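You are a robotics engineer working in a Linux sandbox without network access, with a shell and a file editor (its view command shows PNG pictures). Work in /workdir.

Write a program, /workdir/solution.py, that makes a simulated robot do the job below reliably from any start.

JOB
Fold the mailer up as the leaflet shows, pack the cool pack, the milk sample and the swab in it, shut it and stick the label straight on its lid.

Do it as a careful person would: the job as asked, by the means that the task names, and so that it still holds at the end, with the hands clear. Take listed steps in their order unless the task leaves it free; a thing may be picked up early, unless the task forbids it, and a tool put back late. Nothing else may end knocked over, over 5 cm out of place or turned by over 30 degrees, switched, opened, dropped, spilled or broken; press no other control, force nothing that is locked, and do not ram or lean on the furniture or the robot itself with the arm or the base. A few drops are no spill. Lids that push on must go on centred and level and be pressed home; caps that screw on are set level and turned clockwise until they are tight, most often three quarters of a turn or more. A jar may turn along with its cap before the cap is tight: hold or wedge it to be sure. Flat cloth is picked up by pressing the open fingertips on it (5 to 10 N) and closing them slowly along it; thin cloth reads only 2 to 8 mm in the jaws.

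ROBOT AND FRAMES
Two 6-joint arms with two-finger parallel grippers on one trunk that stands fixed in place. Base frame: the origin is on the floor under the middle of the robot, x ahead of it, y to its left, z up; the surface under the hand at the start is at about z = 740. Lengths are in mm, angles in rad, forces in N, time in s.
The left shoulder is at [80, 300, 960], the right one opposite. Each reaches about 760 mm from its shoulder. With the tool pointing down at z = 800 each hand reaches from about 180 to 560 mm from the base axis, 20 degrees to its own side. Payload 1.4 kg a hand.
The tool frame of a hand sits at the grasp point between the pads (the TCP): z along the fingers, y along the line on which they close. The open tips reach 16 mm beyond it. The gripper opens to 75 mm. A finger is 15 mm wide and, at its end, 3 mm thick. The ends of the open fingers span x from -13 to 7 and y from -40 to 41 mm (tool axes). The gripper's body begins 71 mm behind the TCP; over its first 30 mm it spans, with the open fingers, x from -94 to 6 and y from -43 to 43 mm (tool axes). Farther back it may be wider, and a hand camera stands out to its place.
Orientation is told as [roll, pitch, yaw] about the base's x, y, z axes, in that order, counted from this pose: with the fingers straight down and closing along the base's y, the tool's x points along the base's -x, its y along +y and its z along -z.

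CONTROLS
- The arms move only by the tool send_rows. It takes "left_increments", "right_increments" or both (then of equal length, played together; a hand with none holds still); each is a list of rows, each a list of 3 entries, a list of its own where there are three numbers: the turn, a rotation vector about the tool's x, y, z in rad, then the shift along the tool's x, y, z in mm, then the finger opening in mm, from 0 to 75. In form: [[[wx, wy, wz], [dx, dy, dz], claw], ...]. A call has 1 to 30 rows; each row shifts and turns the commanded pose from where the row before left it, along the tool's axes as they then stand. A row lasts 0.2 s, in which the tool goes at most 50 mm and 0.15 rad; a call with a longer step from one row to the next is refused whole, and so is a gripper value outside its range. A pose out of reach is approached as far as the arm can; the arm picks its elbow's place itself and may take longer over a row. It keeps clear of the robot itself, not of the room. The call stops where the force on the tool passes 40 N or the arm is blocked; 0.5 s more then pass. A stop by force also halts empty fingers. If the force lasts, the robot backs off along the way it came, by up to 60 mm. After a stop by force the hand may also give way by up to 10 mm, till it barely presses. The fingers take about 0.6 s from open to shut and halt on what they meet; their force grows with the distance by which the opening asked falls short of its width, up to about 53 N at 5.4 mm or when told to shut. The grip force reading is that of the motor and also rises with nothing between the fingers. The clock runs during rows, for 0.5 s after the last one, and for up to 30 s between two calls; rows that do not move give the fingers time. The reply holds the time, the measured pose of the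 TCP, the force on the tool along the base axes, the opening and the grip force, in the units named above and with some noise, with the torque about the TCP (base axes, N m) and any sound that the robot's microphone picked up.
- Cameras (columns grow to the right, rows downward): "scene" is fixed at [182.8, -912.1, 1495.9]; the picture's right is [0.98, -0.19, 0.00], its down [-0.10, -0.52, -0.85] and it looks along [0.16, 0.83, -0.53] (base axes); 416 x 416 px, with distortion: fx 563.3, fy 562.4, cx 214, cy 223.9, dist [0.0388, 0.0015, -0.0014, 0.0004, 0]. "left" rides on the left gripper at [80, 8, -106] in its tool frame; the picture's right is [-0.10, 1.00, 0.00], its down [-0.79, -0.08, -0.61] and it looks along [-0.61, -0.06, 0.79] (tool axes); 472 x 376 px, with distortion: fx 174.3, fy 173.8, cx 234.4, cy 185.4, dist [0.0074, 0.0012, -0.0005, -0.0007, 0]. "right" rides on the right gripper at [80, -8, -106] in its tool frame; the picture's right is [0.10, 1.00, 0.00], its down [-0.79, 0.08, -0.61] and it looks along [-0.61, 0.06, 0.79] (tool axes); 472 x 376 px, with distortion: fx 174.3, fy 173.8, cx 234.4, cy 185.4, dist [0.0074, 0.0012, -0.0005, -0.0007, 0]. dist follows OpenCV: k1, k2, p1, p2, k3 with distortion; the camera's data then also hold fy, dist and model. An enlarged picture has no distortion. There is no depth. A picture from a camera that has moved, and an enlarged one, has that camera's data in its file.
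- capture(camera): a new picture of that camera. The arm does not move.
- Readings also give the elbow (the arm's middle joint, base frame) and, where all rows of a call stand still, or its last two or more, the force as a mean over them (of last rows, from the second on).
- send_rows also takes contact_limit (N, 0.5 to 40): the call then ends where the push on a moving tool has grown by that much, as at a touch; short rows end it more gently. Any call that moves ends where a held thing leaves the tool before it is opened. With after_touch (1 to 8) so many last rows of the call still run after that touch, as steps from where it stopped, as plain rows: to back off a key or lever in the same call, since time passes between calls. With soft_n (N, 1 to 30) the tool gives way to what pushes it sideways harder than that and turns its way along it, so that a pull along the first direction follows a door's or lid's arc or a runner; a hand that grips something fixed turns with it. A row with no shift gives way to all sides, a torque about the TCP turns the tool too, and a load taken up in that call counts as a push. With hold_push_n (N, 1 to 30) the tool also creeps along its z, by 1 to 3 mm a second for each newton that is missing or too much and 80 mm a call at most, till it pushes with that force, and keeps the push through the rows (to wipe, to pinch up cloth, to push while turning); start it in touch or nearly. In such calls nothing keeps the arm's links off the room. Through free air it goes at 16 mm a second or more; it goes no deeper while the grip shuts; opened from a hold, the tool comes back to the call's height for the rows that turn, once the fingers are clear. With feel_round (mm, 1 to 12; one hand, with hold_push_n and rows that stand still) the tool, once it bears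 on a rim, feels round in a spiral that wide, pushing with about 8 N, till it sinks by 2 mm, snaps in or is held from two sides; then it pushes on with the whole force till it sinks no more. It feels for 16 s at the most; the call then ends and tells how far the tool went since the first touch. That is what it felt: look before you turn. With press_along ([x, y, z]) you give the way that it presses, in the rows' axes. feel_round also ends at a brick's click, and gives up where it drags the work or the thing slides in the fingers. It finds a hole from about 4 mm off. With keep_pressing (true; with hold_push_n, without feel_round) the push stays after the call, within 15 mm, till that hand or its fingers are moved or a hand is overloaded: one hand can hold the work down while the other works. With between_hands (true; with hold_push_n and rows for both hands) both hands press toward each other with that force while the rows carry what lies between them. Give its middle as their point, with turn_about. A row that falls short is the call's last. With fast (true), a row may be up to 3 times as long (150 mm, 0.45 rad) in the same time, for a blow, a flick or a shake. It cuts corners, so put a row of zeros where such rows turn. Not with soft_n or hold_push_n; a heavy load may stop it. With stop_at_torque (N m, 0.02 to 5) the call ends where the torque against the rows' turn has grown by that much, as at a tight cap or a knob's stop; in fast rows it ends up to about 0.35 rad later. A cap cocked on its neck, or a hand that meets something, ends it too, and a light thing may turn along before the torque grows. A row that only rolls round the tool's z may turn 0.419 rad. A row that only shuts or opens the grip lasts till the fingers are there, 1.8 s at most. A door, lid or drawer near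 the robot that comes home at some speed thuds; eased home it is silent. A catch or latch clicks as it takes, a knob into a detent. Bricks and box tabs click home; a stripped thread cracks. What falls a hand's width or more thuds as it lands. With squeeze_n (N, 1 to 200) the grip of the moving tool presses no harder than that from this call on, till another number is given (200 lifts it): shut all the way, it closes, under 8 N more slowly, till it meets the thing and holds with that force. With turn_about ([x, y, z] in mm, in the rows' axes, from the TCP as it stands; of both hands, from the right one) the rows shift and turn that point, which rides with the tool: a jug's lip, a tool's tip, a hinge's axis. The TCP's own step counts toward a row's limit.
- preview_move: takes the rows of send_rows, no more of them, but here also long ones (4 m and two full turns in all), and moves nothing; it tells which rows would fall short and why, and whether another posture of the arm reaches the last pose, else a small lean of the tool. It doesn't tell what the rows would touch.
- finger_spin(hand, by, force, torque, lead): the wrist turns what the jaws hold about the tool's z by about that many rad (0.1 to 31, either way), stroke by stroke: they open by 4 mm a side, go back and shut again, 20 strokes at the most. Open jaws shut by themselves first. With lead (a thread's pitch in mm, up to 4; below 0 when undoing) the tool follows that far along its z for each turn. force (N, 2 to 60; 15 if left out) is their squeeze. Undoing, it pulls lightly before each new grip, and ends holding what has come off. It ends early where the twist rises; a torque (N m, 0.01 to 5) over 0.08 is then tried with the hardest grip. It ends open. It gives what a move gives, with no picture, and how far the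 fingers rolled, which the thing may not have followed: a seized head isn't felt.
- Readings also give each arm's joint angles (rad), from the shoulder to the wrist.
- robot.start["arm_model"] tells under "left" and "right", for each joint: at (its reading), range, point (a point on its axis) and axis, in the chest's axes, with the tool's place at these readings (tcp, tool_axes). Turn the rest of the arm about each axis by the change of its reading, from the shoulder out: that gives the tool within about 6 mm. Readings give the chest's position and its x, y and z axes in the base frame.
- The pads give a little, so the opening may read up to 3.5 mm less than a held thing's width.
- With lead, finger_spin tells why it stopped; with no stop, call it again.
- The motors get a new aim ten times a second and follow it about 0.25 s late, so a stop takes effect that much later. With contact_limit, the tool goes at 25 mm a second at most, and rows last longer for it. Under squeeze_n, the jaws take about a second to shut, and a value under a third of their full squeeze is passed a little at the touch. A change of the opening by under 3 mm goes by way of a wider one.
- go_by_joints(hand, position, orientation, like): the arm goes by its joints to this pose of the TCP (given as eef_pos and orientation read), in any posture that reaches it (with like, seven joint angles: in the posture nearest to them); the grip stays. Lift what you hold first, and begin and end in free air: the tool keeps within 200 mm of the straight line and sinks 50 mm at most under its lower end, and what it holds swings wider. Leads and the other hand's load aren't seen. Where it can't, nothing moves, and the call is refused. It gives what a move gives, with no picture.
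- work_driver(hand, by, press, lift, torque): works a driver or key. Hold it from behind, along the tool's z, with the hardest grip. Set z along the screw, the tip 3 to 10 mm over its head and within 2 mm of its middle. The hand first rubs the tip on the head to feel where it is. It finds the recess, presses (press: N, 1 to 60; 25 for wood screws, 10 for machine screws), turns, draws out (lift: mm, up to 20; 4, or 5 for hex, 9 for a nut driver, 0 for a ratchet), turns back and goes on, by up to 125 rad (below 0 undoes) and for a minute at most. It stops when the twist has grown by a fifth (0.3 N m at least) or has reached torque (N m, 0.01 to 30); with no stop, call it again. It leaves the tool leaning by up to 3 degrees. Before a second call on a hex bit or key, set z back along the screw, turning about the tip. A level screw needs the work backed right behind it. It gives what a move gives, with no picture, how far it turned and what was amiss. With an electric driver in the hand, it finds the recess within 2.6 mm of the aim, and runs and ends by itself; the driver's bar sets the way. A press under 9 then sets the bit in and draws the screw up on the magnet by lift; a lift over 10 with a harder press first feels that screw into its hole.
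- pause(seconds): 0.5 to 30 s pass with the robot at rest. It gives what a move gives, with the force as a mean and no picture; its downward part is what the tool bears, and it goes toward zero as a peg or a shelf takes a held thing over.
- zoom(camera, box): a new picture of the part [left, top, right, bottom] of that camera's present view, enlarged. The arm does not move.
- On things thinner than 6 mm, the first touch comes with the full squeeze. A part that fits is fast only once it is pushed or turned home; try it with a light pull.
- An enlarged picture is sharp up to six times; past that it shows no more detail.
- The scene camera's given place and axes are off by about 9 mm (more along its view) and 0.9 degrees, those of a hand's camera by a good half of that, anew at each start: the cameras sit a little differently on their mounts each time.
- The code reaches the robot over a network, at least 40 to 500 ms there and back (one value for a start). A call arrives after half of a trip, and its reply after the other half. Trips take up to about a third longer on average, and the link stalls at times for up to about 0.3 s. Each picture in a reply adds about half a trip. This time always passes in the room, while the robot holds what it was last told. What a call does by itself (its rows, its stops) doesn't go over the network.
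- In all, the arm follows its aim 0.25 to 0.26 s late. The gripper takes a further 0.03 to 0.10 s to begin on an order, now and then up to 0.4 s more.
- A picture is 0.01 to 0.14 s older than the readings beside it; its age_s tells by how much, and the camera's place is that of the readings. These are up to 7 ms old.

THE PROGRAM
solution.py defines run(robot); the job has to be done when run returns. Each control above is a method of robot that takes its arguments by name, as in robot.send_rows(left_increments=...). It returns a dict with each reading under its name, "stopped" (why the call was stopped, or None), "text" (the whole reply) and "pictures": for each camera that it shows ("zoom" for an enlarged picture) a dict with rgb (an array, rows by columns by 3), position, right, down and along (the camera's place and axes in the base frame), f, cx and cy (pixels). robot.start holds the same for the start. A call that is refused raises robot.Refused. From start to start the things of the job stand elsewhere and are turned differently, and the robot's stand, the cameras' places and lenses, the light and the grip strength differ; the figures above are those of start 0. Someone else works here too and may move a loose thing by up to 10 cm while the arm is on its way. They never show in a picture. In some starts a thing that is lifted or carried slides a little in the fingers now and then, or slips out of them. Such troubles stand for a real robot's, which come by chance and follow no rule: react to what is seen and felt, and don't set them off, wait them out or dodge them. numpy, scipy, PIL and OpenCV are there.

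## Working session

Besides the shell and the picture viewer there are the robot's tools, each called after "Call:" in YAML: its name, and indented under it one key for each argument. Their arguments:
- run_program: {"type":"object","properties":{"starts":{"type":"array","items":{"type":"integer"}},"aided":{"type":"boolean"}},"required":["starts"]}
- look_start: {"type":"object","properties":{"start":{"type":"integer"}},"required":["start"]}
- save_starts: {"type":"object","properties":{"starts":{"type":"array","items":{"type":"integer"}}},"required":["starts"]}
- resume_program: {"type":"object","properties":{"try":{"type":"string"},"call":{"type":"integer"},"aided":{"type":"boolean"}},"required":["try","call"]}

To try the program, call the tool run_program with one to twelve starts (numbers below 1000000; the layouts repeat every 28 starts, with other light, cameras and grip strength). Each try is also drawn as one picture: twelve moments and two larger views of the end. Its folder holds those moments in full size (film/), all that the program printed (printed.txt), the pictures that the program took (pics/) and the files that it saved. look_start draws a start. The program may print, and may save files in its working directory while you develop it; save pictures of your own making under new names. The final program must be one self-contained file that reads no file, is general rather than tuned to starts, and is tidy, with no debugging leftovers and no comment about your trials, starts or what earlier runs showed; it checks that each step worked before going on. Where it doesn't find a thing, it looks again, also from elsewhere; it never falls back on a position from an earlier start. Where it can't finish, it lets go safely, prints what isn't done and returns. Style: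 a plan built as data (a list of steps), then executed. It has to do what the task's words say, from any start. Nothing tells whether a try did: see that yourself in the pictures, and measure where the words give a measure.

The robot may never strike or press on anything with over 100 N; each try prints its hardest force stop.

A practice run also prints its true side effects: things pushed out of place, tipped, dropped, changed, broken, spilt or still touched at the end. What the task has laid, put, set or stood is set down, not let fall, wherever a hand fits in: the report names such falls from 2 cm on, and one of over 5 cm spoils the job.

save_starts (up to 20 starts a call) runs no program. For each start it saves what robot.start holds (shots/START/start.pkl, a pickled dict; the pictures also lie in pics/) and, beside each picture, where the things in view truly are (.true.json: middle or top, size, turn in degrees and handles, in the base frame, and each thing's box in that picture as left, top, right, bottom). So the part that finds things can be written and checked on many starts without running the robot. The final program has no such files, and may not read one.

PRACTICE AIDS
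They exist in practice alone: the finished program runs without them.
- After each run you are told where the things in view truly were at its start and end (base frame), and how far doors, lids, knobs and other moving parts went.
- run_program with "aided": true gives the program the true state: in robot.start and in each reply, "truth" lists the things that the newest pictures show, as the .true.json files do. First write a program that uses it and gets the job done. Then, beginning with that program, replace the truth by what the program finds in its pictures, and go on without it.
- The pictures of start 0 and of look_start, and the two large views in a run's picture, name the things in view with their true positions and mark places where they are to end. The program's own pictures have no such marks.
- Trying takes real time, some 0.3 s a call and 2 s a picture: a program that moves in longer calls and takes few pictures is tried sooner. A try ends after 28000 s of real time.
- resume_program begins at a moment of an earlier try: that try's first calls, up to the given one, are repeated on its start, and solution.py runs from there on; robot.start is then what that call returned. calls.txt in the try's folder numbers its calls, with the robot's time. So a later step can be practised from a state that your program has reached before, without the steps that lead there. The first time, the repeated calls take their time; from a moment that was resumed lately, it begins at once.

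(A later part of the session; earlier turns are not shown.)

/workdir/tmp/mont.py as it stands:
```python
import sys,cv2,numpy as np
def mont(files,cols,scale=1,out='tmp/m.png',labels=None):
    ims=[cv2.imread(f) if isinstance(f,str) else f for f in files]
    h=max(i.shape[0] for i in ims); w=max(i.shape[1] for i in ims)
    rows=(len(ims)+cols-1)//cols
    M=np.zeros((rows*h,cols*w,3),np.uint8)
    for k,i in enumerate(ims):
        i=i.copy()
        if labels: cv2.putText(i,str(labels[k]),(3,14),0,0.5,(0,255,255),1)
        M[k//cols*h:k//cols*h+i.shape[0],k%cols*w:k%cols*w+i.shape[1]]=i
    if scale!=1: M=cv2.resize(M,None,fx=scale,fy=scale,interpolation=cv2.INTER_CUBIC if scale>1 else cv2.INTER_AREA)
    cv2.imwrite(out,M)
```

View /workdir/tmp/m1.png

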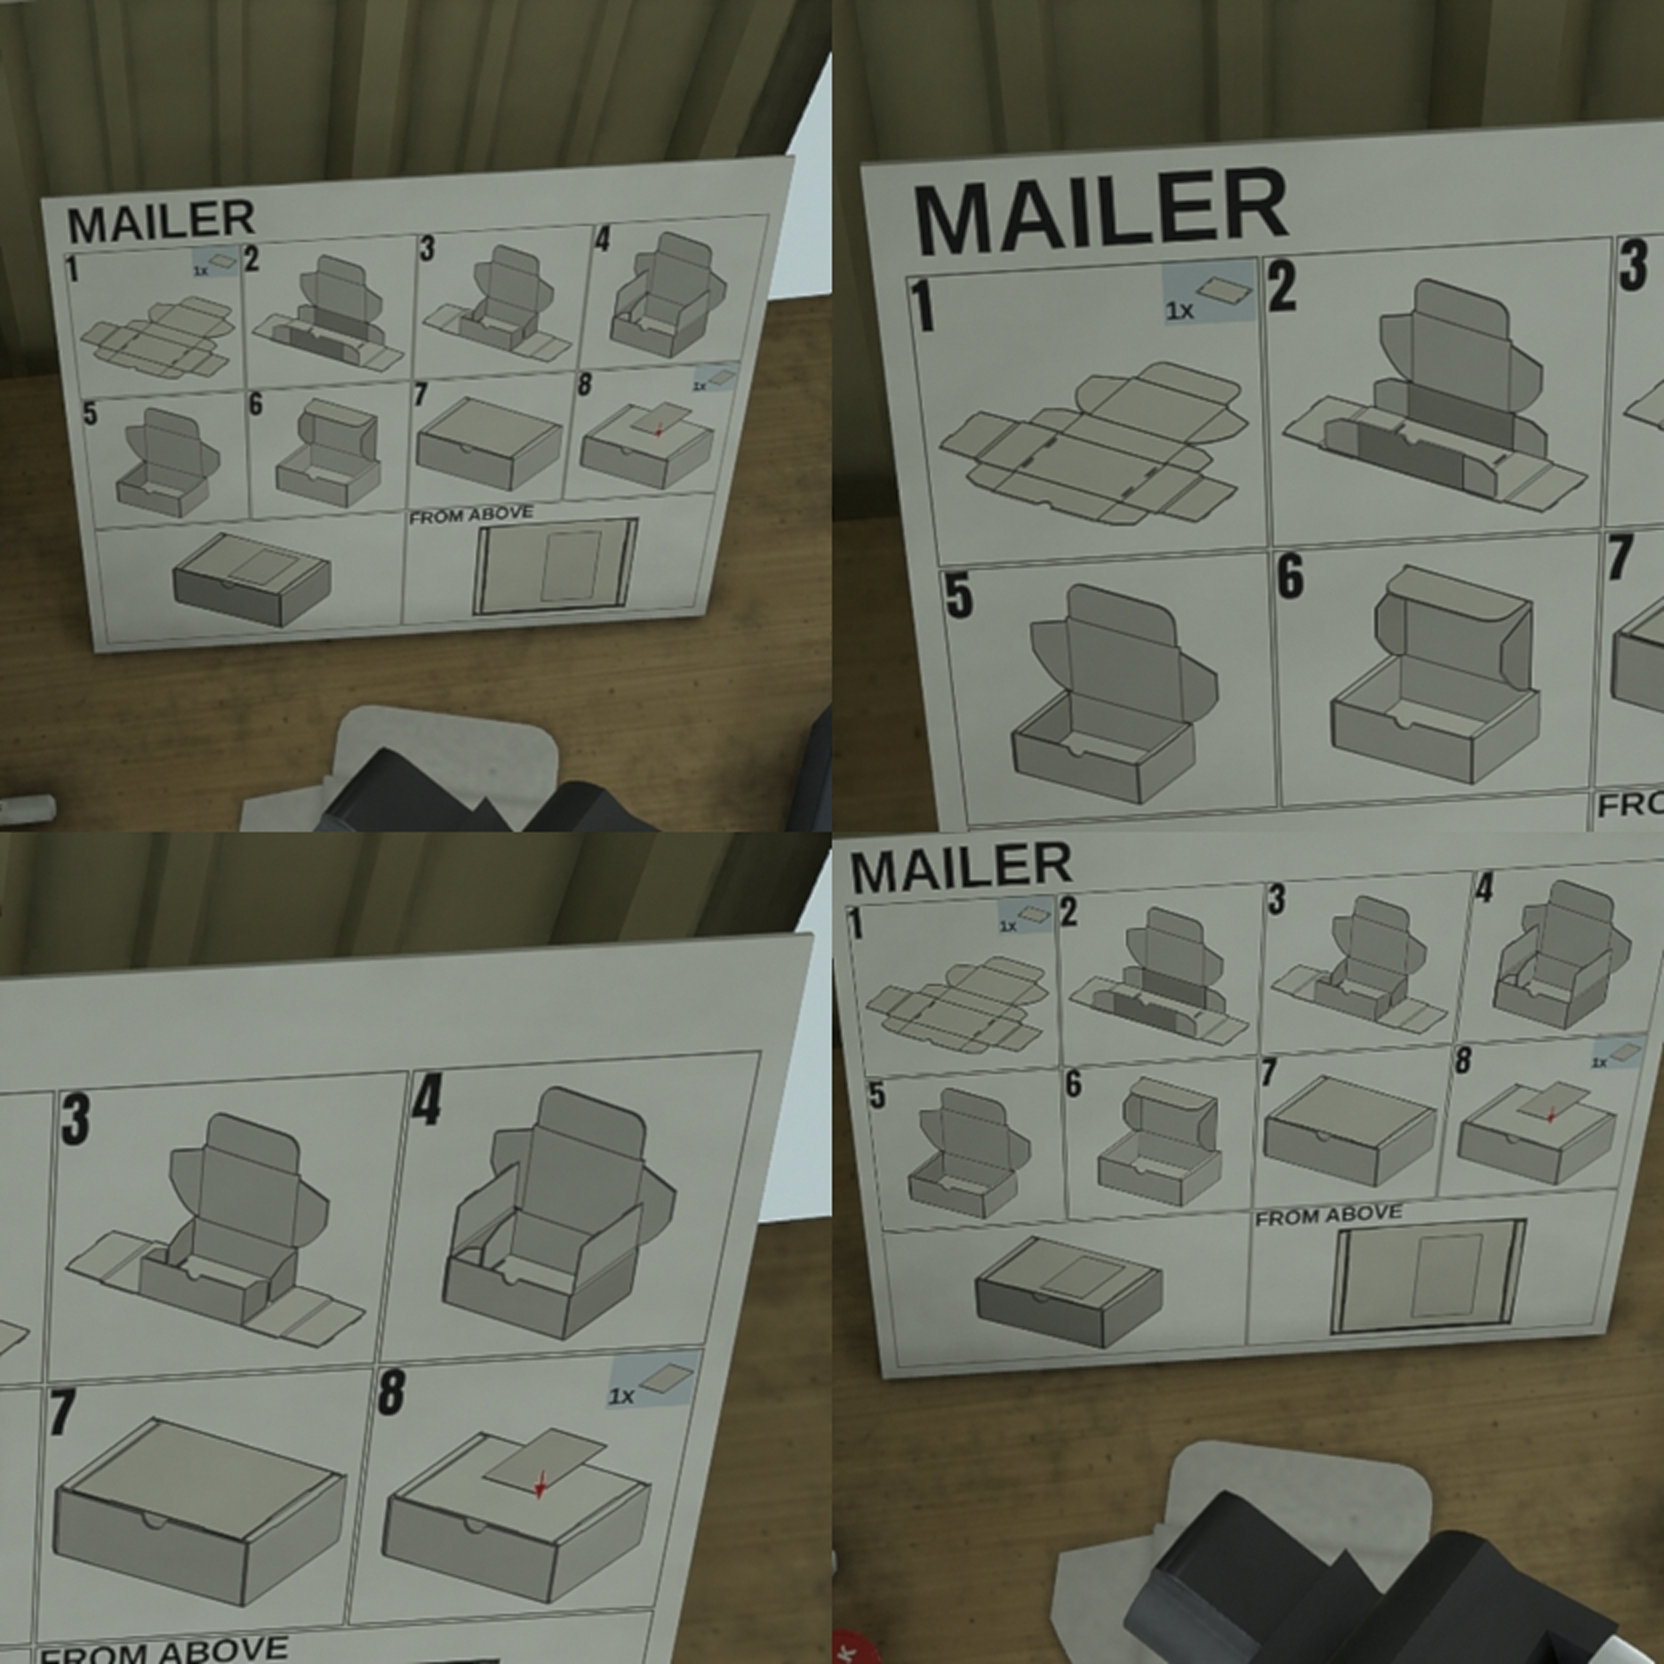

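View /workdir/runs/004_start5/film.png

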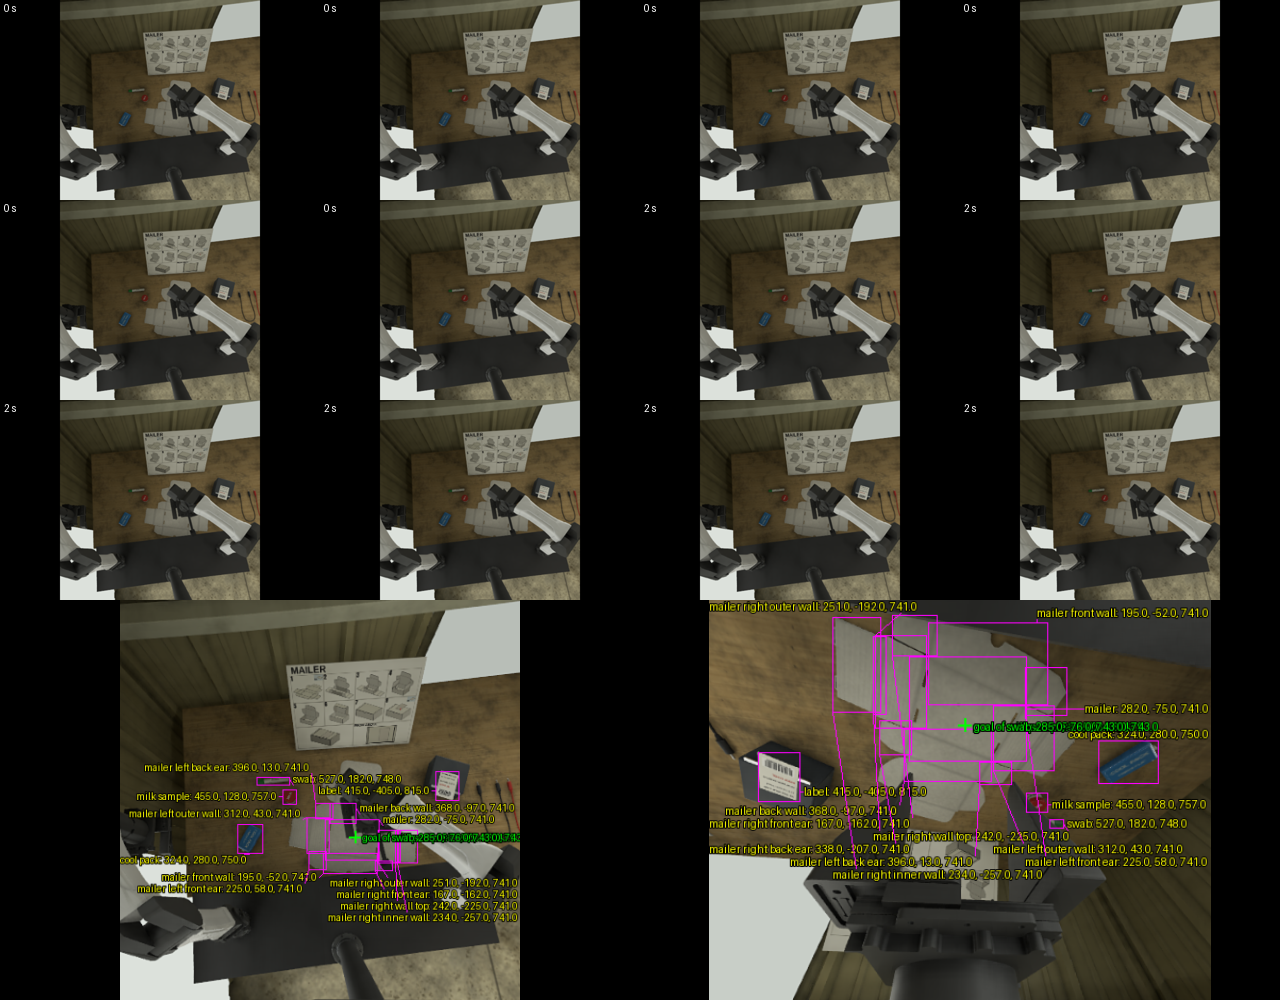

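```bash
cd /workdir; python3 -c "
import sys; sys.path.insert(0,'tmp')
from mont import *
mont([f'shots/{i}/pics/000_scene.png' for i in range(12,28)],4,1,'tmp/m1.png',range(12,28))
"
python3 - <<'E'
import json,pickle,numpy as np
for s in range(28):
    d=pickle.load(open(f'/workdir/shots/{s}/start.pkl','rb'))
    T={}
    for c in ['scene','left','right']:
        for t in json.load(open(f'/workdir/shots/{s}/pics/000_{c}.true.json'))['things']: T[t['name']]=t
    sc=d['pictures']['scene']
    print(s,d['chest position'],sc['position'],sc['f'],d['left_eef_pos'],d['right_eef_pos'],d['pictures']['left']['f'],d['pictures']['right']['f'],{k:v for k,v in T.get('label feeder',{}).items() if k in('centre','size','yaw')})
E
```

```text
0 [-0.0, -0.2, 960.0] [ 182.8 -912.1 1495.9] 563.3 [305.1, 303.8, 955.7] [272.9, -13.2, 982.0] 174.3 174.3 {}
1 [0.0, -0.1, 960.0] [ 150.  -625.9 1477.8] 540.8 [257.5, 465.8, 1025.4] [261.7, -82.0, 987.1] 174.3 174.3 {}
2 [-0.1, 0.0, 960.1] [  41.7 -801.2 1469.7] 413.1 [296.7, 154.9, 994.8] [301.4, -143.6, 977.6] 174.3 174.3 {}
3 [0.1, -0.0, 960.1] [ 230.7 -688.8 1485.7] 463.3 [299.0, 149.5, 1012.6] [359.5, -163.6, 955.9] 174.3 174.3 {}
4 [-0.0, -0.0, 960.0] [ 165.7   20.3 1783.6] 307.5 [220.3, 502.0, 1022.9] [269.6, -47.4, 955.8] 174.3 174.3 {}
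5 [-0.1, 0.2, 960.2] [ 140.8   44.4 1804.2] 319.0 [262.0, 457.4, 1025.2] [257.7, -91.6, 999.5] 174.3 174.3 {}
6 [0.2, -0.1, 960.0] [ 229.5 -918.2 1440.1] 463.6 [268.1, 56.0, 983.8] [291.6, -161.7, 1010.9] 174.3 174.3 {}
7 [0.1, -0.0, 960.0] [  84.9 -749.9 1422.7] 490.2 [323.0, 228.5, 955.3] [255.9, -95.5, 1001.2] 174.3 174.3 {}
8 [0.0, 0.1, 960.1] [ 144.3 -965.5 1674.1] 590.1 [243.7, 482.2, 1003.4] [320.3, -94.1, 955.8] 174.3 174.3 {}
9 [-0.0, -0.1, 960.1] [ 274.9 -772.3 1407.6] 467.1 [322.5, 227.3, 955.7] [268.2, -53.3, 955.6] 174.3 174.3 {}
10 [0.0, -0.1, 960.0] [ 196.7 -817.5 1388.4] 564.1 [292.2, 161.1, 1015.0] [315.2, -110.9, 955.6] 174.3 174.3 {}
11 [0.0, 0.0, 960.0] [  171.1 -1024.5  1569.5] 579.7 [369.9, 217.8, 955.8] [311.7, -120.3, 955.6] 174.3 174.3 {}
12 [-0.2, 0.1, 959.9] [-264.  -587.9 1819.8] 590.1 [331.2, 215.6, 981.7] [293.1, -409.2, 955.1] 174.3 174.3 {'centre': [478.0, -300.0, 777.0], 'size': [120.0, 118.0, 75.0], 'yaw': -96.0}
13 [0.0, -0.0, 960.0] [ -65.3 -670.8 1398.1] 505.5 [342.5, 197.7, 955.5] [256.6, -95.5, 1008.2] 174.3 174.3 {}
14 [0.0, 0.1, 960.1] [ 243.6  248.8 1819.9] 383.4 [211.3, 510.6, 955.2] [270.9, -40.0, 955.6] 174.3 174.3 {}
15 [-0.1, -0.1, 960.1] [ 173.4 -744.1 1365.3] 493.9 [298.6, 148.5, 997.7] [316.6, -102.9, 955.8] 174.3 174.3 {}
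16 [-0.1, -0.1, 959.8] [ 265.9 -494.1 1512.6] 541.9 [376.3, 265.1, 955.6] [272.6, -28.7, 955.6] 174.3 174.3 {}
17 [-0.0, 0.0, 960.2] [ 284.4 -772.5 1491.3] 410.4 [316.1, 107.9, 988.0] [290.8, -163.9, 988.5] 174.3 174.3 {}
18 [-0.1, -0.1, 959.9] [ 203.1 -616.7 1335.8] 512.1 [364.2, 274.2, 955.2] [268.6, -53.5, 995.4] 174.3 174.3 {}
19 [-0.0, -0.0, 959.9] [ 184.2 -685.3 1551.4] 403.9 [290.3, 164.4, 981.3] [317.7, -99.7, 955.9] 174.3 174.3 {}
20 [-0.1, 0.0, 960.0] [ 174.  -778.1 1488.7] 456.9 [264.9, 65.1, 1007.4] [300.4, -145.5, 1019.0] 174.3 174.3 {}
21 [0.0, -0.0, 959.8] [  28.  -796.9 1357.2] 365.8 [255.3, 99.9, 1008.1] [345.7, -189.6, 955.8] 174.3 174.3 {}
22 [-0.1, 0.1, 960.0] [ 246.  -766.  1424.3] 433.1 [369.3, 232.1, 955.8] [266.8, -59.4, 979.0] 174.3 174.3 {}
23 [0.1, 0.1, 960.0] [ 149.7 -632.  1875.2] 590.1 [302.5, 253.2, 1017.1] [270.9, -35.6, 955.8] 174.3 174.3 {}
24 [-0.0, 0.0, 960.1] [ 142.8 -733.  1510.2] 429.3 [314.6, 112.2, 955.8] [305.5, -134.4, 955.6] 174.3 174.3 {}
25 [-0.1, -0.2, 960.0] [ 192.  -461.  1638.1] 397.3 [326.7, 340.8, 955.6] [305.6, -380.5, 952.5] 174.3 174.3 {}
26 [0.1, 0.1, 960.0] [ 256.2 -809.9 1415.5] 497.8 [349.4, 186.8, 955.6] [261.7, -77.5, 999.5] 174.3 174.3 {}
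27 [0.1, -0.1, 959.9] [ 128.3 -642.2 1512.4] 380.0 [320.4, 232.4, 955.3] [318.5, -97.1, 955.8] 174.3 174.3 {}
```

View /workdir/tmp/m1.png

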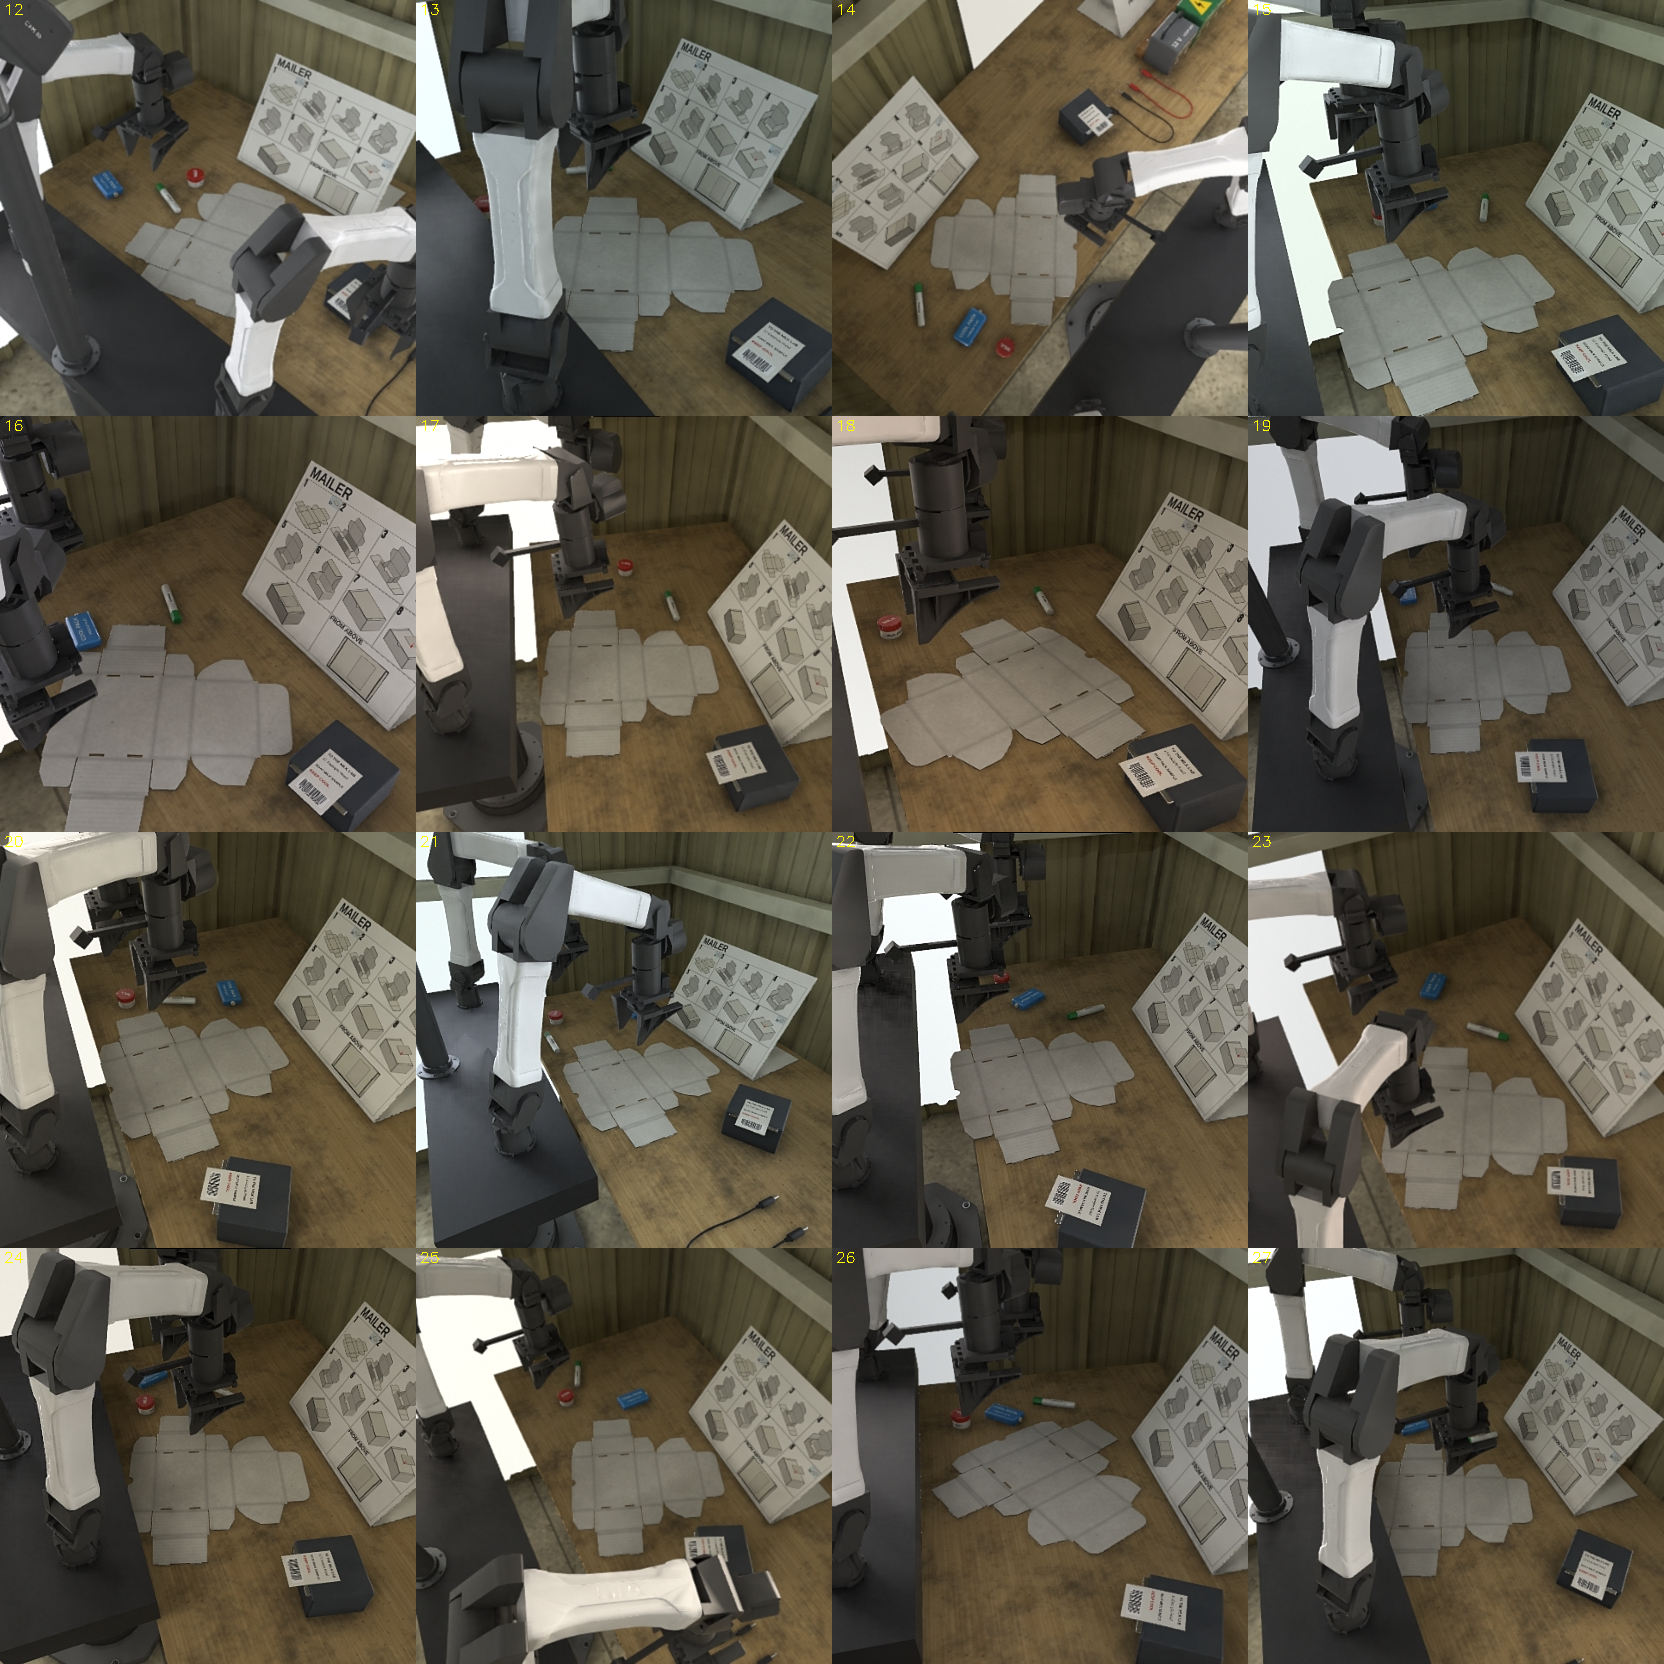

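```bash
mkdir -p /workdir/dev; cd /workdir; cat > dev/base0.py <<'E'
import numpy as np, cv2, time
from scipy.spatial.transform import Rotation as Rot
R0=np.diag([-1.,1,-1])
def rv(v): return Rot.from_rotvec(np.asarray(v,float)).as_matrix()
def logR(R): return Rot.from_matrix(R).as_rotvec()
def rpy(r,p,y): return Rot.from_euler('xyz',[r,p,y]).as_matrix()@R0
def T(R,p):
    M=np.eye(4); M[:3,:3]=R; M[:3,3]=p; return M
def pose(r,h): return T(rpy(*r[h+'_orientation']),r[h+'_eef_pos'])
def rows(A,B,g,v=25.,w=0.12,n=None):
    d=B[:3,3]-A[:3,3]; a=logR(A[:3,:3].T@B[:3,:3])
    n=n or max(1,int(np.ceil(max(np.linalg.norm(d)/v,np.linalg.norm(a)/w))))
    out=[];R=A[:3,:3]
    for i in range(n):
        out.append([list(map(float,a/n)),list(map(float,R.T@d/n)),float(g)]); R=R@rv(a/n)
    return out
def err(A,B):
    return np.round(B[:3,3]-A[:3,3],1), np.round(np.degrees(logR(B[:3,:3]@A[:3,:3].T)),2)
E
cat > solution.py <<'E'
import sys,os,pickle; sys.path.insert(0,'/workdir/dev')
from base0 import *
def run(robot):
    print(os.getcwd())
    r=robot.start; cmd={h:pose(r,h) for h in('left','right')}
    log=[]
    def go(h,B,g=75,**k):
        t=time.time()
        R=rows(cmd[h],B,g)
        for i in range(0,len(R),30):
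            r=robot.send_rows(**{h+'_increments':R[i:i+30]},**k)
        cmd[h]=B
        print(h,len(R),'t',r['time'],'real',round(time.time()-t,1),r['stopped'],B[:3,3],err(B,pose(r,h)),r[h+'_ft_force'],r[h+'_joint angles'])
        return r
    def pic(c,box=None):
        t=time.time()
        r=robot.capture(camera=c) if box is None else robot.zoom(camera=c,box=box)
        print('pic',c,round(time.time()-t,1)); log.append(r)
        return r
    go('left',T(rpy(0,0,0),[300,350,950]))
    for p in [[330,-86,950],[330,-86,850],[430,-86,850],[330,-86,850],[330,-186,850],[330,-86,850],[330,-86,950],[330,-86,850]]:
        go('right',T(rpy(0,0,0),p))
    r=robot.pause(seconds=2); print(err(cmd['right'],pose(r,'right')))
    pic('right')
    # camera looking straight down
    go('right',T(rpy(0,0.65,0),[330,-86,960]))
    pic('right'); pic('right',[100,0,370,215])
    go('right',T(rpy(0,0.65,0),[260,-86,900]))
    pic('right'); pic('right',[100,0,370,215])
    go('right',T(rpy(0,0,0),[330,-60,900]))
    go('left',T(rpy(0,0,-1.57)@rv([0,-0.3,0]),[330,100,900]))
    pic('left'); pic('scene')
    go('left',T(rpy(0,0,-1.57)@rv([0,-0.6,0]),[400,120,860]))
    pic('left'); pic('left',[140,60,330,210]); pic('scene',[60,0,300,240])
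    go('right',T(rpy(0,0,0),[330,-60,900]),0);robot.pause(seconds=1)
    pic('right'); pic('right',[180,130,290,240]); pic('left',[140,60,330,210]); pic('scene',[60,0,300,240])
    pickle.dump(log,open('log.pkl','wb'))
E
```

```text
(no output)
```

Call:
run_program:
  starts: [15]
  aided: true

```text
start 15: the program ran to its end; ended at 41 s after 31 calls; force stops 0; side effects: none; picture: runs/005_start15/film.png
truly, at the start (base frame, mm): mailer middle [333.0, -86.0, 741.0], turned -90.0 degrees; cool pack middle [481.0, 257.0, 750.0], turned 6.0 degrees; mailer inside top [337.0, -86.0, 743.0], turned -90.0 degrees; milk sample middle [385.0, 231.0, 757.0], turned -167.0 degrees; swab middle [626.0, 180.0, 748.0], turned 62.0 degrees; label middle [536.0, -360.0, 815.0], turned -91.0 degrees; mailer front wall middle [244.0, -86.0, 741.0], turned to -0.0 degrees (shut 90.0, open 0.0); mailer back wall middle [423.0, -86.0, 741.0], turned to -0.0 degrees (shut 90.0, open 0.0); mailer right outer wall middle [333.0, -207.0, 741.0], turned to -0.0 degrees (shut 90.0, open 0.0); mailer right front ear middle [245.0, -199.0, 741.0], turned to -0.0 degrees (shut 90.0, open 0.0); mailer left outer wall middle [333.0, 36.0, 741.0], turned to -0.0 degrees (shut 90.0, open 0.0); mailer left front ear middle [245.0, 28.0, 741.0], turned to -0.0 degrees (shut 90.0, open 0.0); mailer right wall top middle [333.0, -241.0, 741.0], turned to 0.0 degrees (shut 90.0, open 0.0); mailer right back ear middle [421.0, -199.0, 741.0], turned to 0.0 degrees (shut 90.0, open 0.0); mailer left inner wall middle [333.0, 103.0, 741.0], turned to 0.0 degrees (shut 90.0, open 0.0); mailer left back ear middle [421.0, 28.0, 741.0], turned to 0.0 degrees (shut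 90.0, open 0.0)
truly, at the end (base frame, mm): mailer middle [333.0, -86.0, 741.0], turned -90.0 degrees; cool pack middle [481.0, 257.0, 750.0], turned 6.0 degrees; mailer inside top [337.0, -86.0, 743.0], turned -90.0 degrees; milk sample middle [385.0, 231.0, 757.0], turned -167.0 degrees; swab middle [626.0, 180.0, 748.0], turned 62.0 degrees; label middle [536.0, -360.0, 815.0], turned -91.0 degrees; mailer left inner wall middle [333.0, 103.0, 741.0], turned to 0.0 degrees (shut 90.0, open 0.0); mailer left outer wall middle [333.0, 36.0, 741.0], turned to -0.0 degrees (shut 90.0, open 0.0); mailer left wall top middle [333.0, 70.0, 741.0], turned to 0.0 degrees (shut 90.0, open 0.0); mailer back wall middle [423.0, -86.0, 741.0], turned to -0.0 degrees (shut 90.0, open 0.0); mailer front wall middle [244.0, -86.0, 741.0], turned to -0.0 degrees (shut 90.0, open 0.0); mailer left back ear middle [421.0, 28.0, 741.0], turned to 0.0 degrees (shut 90.0, open 0.0); mailer left front ear middle [245.0, 28.0, 741.0], turned to -0.0 degrees (shut 90.0, open 0.0); mailer right outer wall middle [333.0, -207.0, 741.0], turned to -0.0 degrees (shut 90.0, open 0.0); mailer left lid wing middle [512.0, 17.0, 741.0], turned to 0.0 degrees (shut 90.0, open 0.0); mailer right back ear middle [421.0, -199.0, 741.0], turned to 0.0 degrees (shut 90.0, open 0.0)
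truly, parts that move: mailer front wall turns from 90 (shut) to 0 (open) degrees: -0 at the start, -0 to -0 on the way, -0 at the end; mailer back wall turns from 90 (shut) to 0 (open) degrees: -0 at the start, -0 to -0 on the way, -0 at the end; mailer right outer wall turns from 90 (shut) to 0 (open) degrees: -0 at the start, -0 to -0 on the way, -0 at the end; mailer right front ear turns from 90 (shut) to 0 (open) degrees: -0 at the start, -0 to -0 on the way, -0 at the end; mailer left outer wall turns from 90 (shut) to 0 (open) degrees: -0 at the start, -0 to -0 on the way, -0 at the end; mailer left front ear turns from 90 (shut) to 0 (open) degrees: -0 at the start, -0 to -0 on the way, -0 at the end; mailer right wall top turns from 90 (shut) to 0 (open) degrees: 0 at the start, 0 to 0 on the way, 0 at the end; mailer right back ear turns from 90 (shut) to 0 (open) degrees: 0 at the start, 0 to 0 on the way, 0 at the end
8] [0.593, 0.421, 0.0, 1.429, 1.293, 1.567, 0.588]
right 4 t 5.3 real 2.6 None [330. -86. 850.] (array([0.5, 0. , 0.3]), array([-0.  ,  0.29,  0.11])) [-0.6, 0.3, 1.7] [0.595, 0.513, 0.0, 1.703, 0.929, 1.567, 0.593]
right 4 t 6.9 real 3.0 None [430. -86. 850.] (array([0.5, 0.1, 0.3]), array([-0.11,  0.29,  0.  ])) [-6.8, -4.3, -1.0] [0.476, 0.855, 0.0, 1.126, 1.166, 1.569, 0.476]
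right 4 t 8.6 real 2.4 None [330. -86. 850.] (array([ 2.3, -1.2,  1.7]), array([-0.  ,  0.29,  0.29])) [4.2, 3.1, -1.4] [0.592, 0.515, 0.0, 1.696, 0.935, 1.567, 0.586]
right 4 t 10.3 real 2.7 None [ 330. -186.  850.] (array([ 0.2, -2.9, -0.2]), array([-0.23,  0.23, -0.11])) [4.4, 1.3, -0.5] [0.34, 0.354, 0.0, 1.943, 0.85, 1.573, 0.342]
right 4 t 12.0 real 3.0 None [330. -86. 850.] (array([0. , 0.4, 1.2]), array([0.11, 0.17, 0.17])) [-4.8, -3.3, 0.1] [0.599, 0.51, 0.0, 1.707, 0.927, 1.567, 0.595]
right 4 t 13.8 real 2.4 None [330. -86. 950.] (array([ 1.4, -0.7,  1.1]), array([-0.  ,  0.29,  0.17])) [-4.3, -3.1, -2.5] [0.593, 0.429, 0.0, 1.419, 1.299, 1.567, 0.59]
right 4 t 15.4 real 2.5 None [330. -86. 850.] (array([-1.6,  0.5,  1.2]), array([0.11, 0.17, 0.11])) [0.6, 0.4, 1.1] [0.6, 0.504, 0.0, 1.712, 0.927, 1.567, 0.599]
(array([-1.7,  0.3,  1.1]), array([0.11, 0.17, 0.11]))
pic right 1.3
right 6 t 20.6 real 2.6 None [330. -86. 960.] (array([ -3.1,  -0.5, -46.6]), array([ -0.02, -15.87,  -0.11])) [-4.1, -1.6, -0.4] [0.524, 0.747, 0.0, 1.189, 1.532, 1.386, 0.494]
pic right 2.0
pic right 1.5
right 4 t 23.3 real 2.6 None [260. -86. 900.] (array([ 18.4,   0. , -62.7]), array([  0.18, -15.76,   0.14])) [2.5, -0.2, 0.3] [0.588, 0.679, 0.0, 1.623, 1.154, 1.365, 0.552]
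pic right 1.3
pic right 1.4
right 6 t 26.6 real 3.2 None [330. -60. 900.] (array([ 13.7,  -0.5, -44.5]), array([  0.51, -15.53,   0.07])) [3.8, 3.0, -0.4] [0.702, 0.401, 0.0, 1.833, 0.695, 1.737, 0.682]
left 14 t 30.2 real 5.8 None [330. 100. 900.] (array([-1. ,  1.6, -0.1]), array([0.29, 0.11, 0.6 ])) [-0.7, -0.1, 1.0] [0.62, 0.216, 0.0, 1.888, 0.862, 1.333, -0.918]
pic left 2.6
pic scene 1.6
left 4 t 33.1 real 2.2 None [400. 120. 860.] (array([-0.1,  0.8,  0.7]), array([0.17, 0.24, 0.35])) [-1.4, 0.9, 1.4] [0.346, 0.379, 0.0, 1.885, 0.651, 1.014, -1.15]
pic left 1.8
pic left 1.6
pic scene 1.4
right 1 t 36.3 real 2.2 None [330. -60. 900.] (array([ 13.6,  -0.2, -44. ]), array([  0.26, -15.7 ,  -0.13])) [-0.8, -0.5, -0.1] [0.705, 0.401, 0.0, 1.829, 0.698, 1.744, 0.689]
pic right 1.3
pic right 1.5
pic left 1.4
pic scene 1.4
```

```bash
cd /workdir; cat runs/005*/printed.txt; ls runs/005*/pics
```

```text
/workdir/runs/005_start15
left 9 t 2.5 real 3.6 None [300. 350. 950.] (array([ 0.7, -0.4,  1.7]), array([-0.  ,  0.11,  0.11])) [0.5, -1.8, 2.1] [-0.173, 0.073, 0.0, 1.864, 1.206, 1.571, -0.171]
right 1 t 3.6 real 1.6 None [330. -86. 950.] (array([ 0.2, -2. ,  0.7]), array([-0.  ,  0.29,  0.17])) [-3.4, -2.8, -1.8] [0.593, 0.421, 0.0, 1.429, 1.293, 1.567, 0.588]
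right 4 t 5.3 real 2.6 None [330. -86. 850.] (array([0.5, 0. , 0.3]), array([-0.  ,  0.29,  0.11])) [-0.6, 0.3, 1.7] [0.595, 0.513, 0.0, 1.703, 0.929, 1.567, 0.593]
right 4 t 6.9 real 3.0 None [430. -86. 850.] (array([0.5, 0.1, 0.3]), array([-0.11,  0.29,  0.  ])) [-6.8, -4.3, -1.0] [0.476, 0.855, 0.0, 1.126, 1.166, 1.569, 0.476]
right 4 t 8.6 real 2.4 None [330. -86. 850.] (array([ 2.3, -1.2,  1.7]), array([-0.  ,  0.29,  0.29])) [4.2, 3.1, -1.4] [0.592, 0.515, 0.0, 1.696, 0.935, 1.567, 0.586]
right 4 t 10.3 real 2.7 None [ 330. -186.  850.] (array([ 0.2, -2.9, -0.2]), array([-0.23,  0.23, -0.11])) [4.4, 1.3, -0.5] [0.34, 0.354, 0.0, 1.943, 0.85, 1.573, 0.342]
right 4 t 12.0 real 3.0 None [330. -86. 850.] (array([0. , 0.4, 1.2]), array([0.11, 0.17, 0.17])) [-4.8, -3.3, 0.1] [0.599, 0.51, 0.0, 1.707, 0.927, 1.567, 0.595]
right 4 t 13.8 real 2.4 None [330. -86. 950.] (array([ 1.4, -0.7,  1.1]), array([-0.  ,  0.29,  0.17])) [-4.3, -3.1, -2.5] [0.593, 0.429, 0.0, 1.419, 1.299, 1.567, 0.59]
right 4 t 15.4 real 2.5 None [330. -86. 850.] (array([-1.6,  0.5,  1.2]), array([0.11, 0.17, 0.11])) [0.6, 0.4, 1.1] [0.6, 0.504, 0.0, 1.712, 0.927, 1.567, 0.599]
(array([-1.7,  0.3,  1.1]), array([0.11, 0.17, 0.11]))
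pic right 1.3
right 6 t 20.6 real 2.6 None [330. -86. 960.] (array([ -3.1,  -0.5, -46.6]), array([ -0.02, -15.87,  -0.11])) [-4.1, -1.6, -0.4] [0.524, 0.747, 0.0, 1.189, 1.532, 1.386, 0.494]
pic right 2.0
pic right 1.5
right 4 t 23.3 real 2.6 None [260. -86. 900.] (array([ 18.4,   0. , -62.7]), array([  0.18, -15.76,   0.14])) [2.5, -0.2, 0.3] [0.588, 0.679, 0.0, 1.623, 1.154, 1.365, 0.552]
pic right 1.3
pic right 1.4
right 6 t 26.6 real 3.2 None [330. -60. 900.] (array([ 13.7,  -0.5, -44.5]), array([  0.51, -15.53,   0.07])) [3.8, 3.0, -0.4] [0.702, 0.401, 0.0, 1.833, 0.695, 1.737, 0.682]
left 14 t 30.2 real 5.8 None [330. 100. 900.] (array([-1. ,  1.6, -0.1]), array([0.29, 0.11, 0.6 ])) [-0.7, -0.1, 1.0] [0.62, 0.216, 0.0, 1.888, 0.862, 1.333, -0.918]
pic left 2.6
pic scene 1.6
left 4 t 33.1 real 2.2 None [400. 120. 860.] (array([-0.1,  0.8,  0.7]), array([0.17, 0.24, 0.35])) [-1.4, 0.9, 1.4] [0.346, 0.379, 0.0, 1.885, 0.651, 1.014, -1.15]
pic left 1.8
pic left 1.6
pic scene 1.4
right 1 t 36.3 real 2.2 None [330. -60. 900.] (array([ 13.6,  -0.2, -44. ]), array([  0.26, -15.7 ,  -0.13])) [-0.8, -0.5, -0.1] [0.705, 0.401, 0.0, 1.829, 0.698, 1.744, 0.689]
pic right 1.3
pic right 1.5
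pic left 1.4
pic scene 1.4
000_left.json
000_left.png
000_right.json
000_right.png
000_scene.json
000_scene.png
014_right.json
014_right.png
017_right.json
017_right.png
018_zoom.json
018_zoom.png
020_right.json
020_right.png
021_zoom.json
021_zoom.png
025_left.json
025_left.png
026_scene.json
026_scene.png
028_left.json
028_left.png
029_zoom.json
029_zoom.png
030_zoom.json
030_zoom.png
034_right.json
034_right.png
035_zoom.json
035_zoom.png
036_zoom.json
036_zoom.png
037_zoom.json
037_zoom.png
```

```bash
cd /workdir; python3 -c "
import sys; sys.path.insert(0,'tmp')
from mont import *
d='runs/005_start15/pics/'
n=['017_right','018_zoom','021_zoom','025_left','028_left','029_zoom','030_zoom','034_right','035_zoom','036_zoom','037_zoom','026_scene']
mont([d+x+'.png' for x in n],4,1,'tmp/m1.png',n)
"
```

```text
(no output)
```

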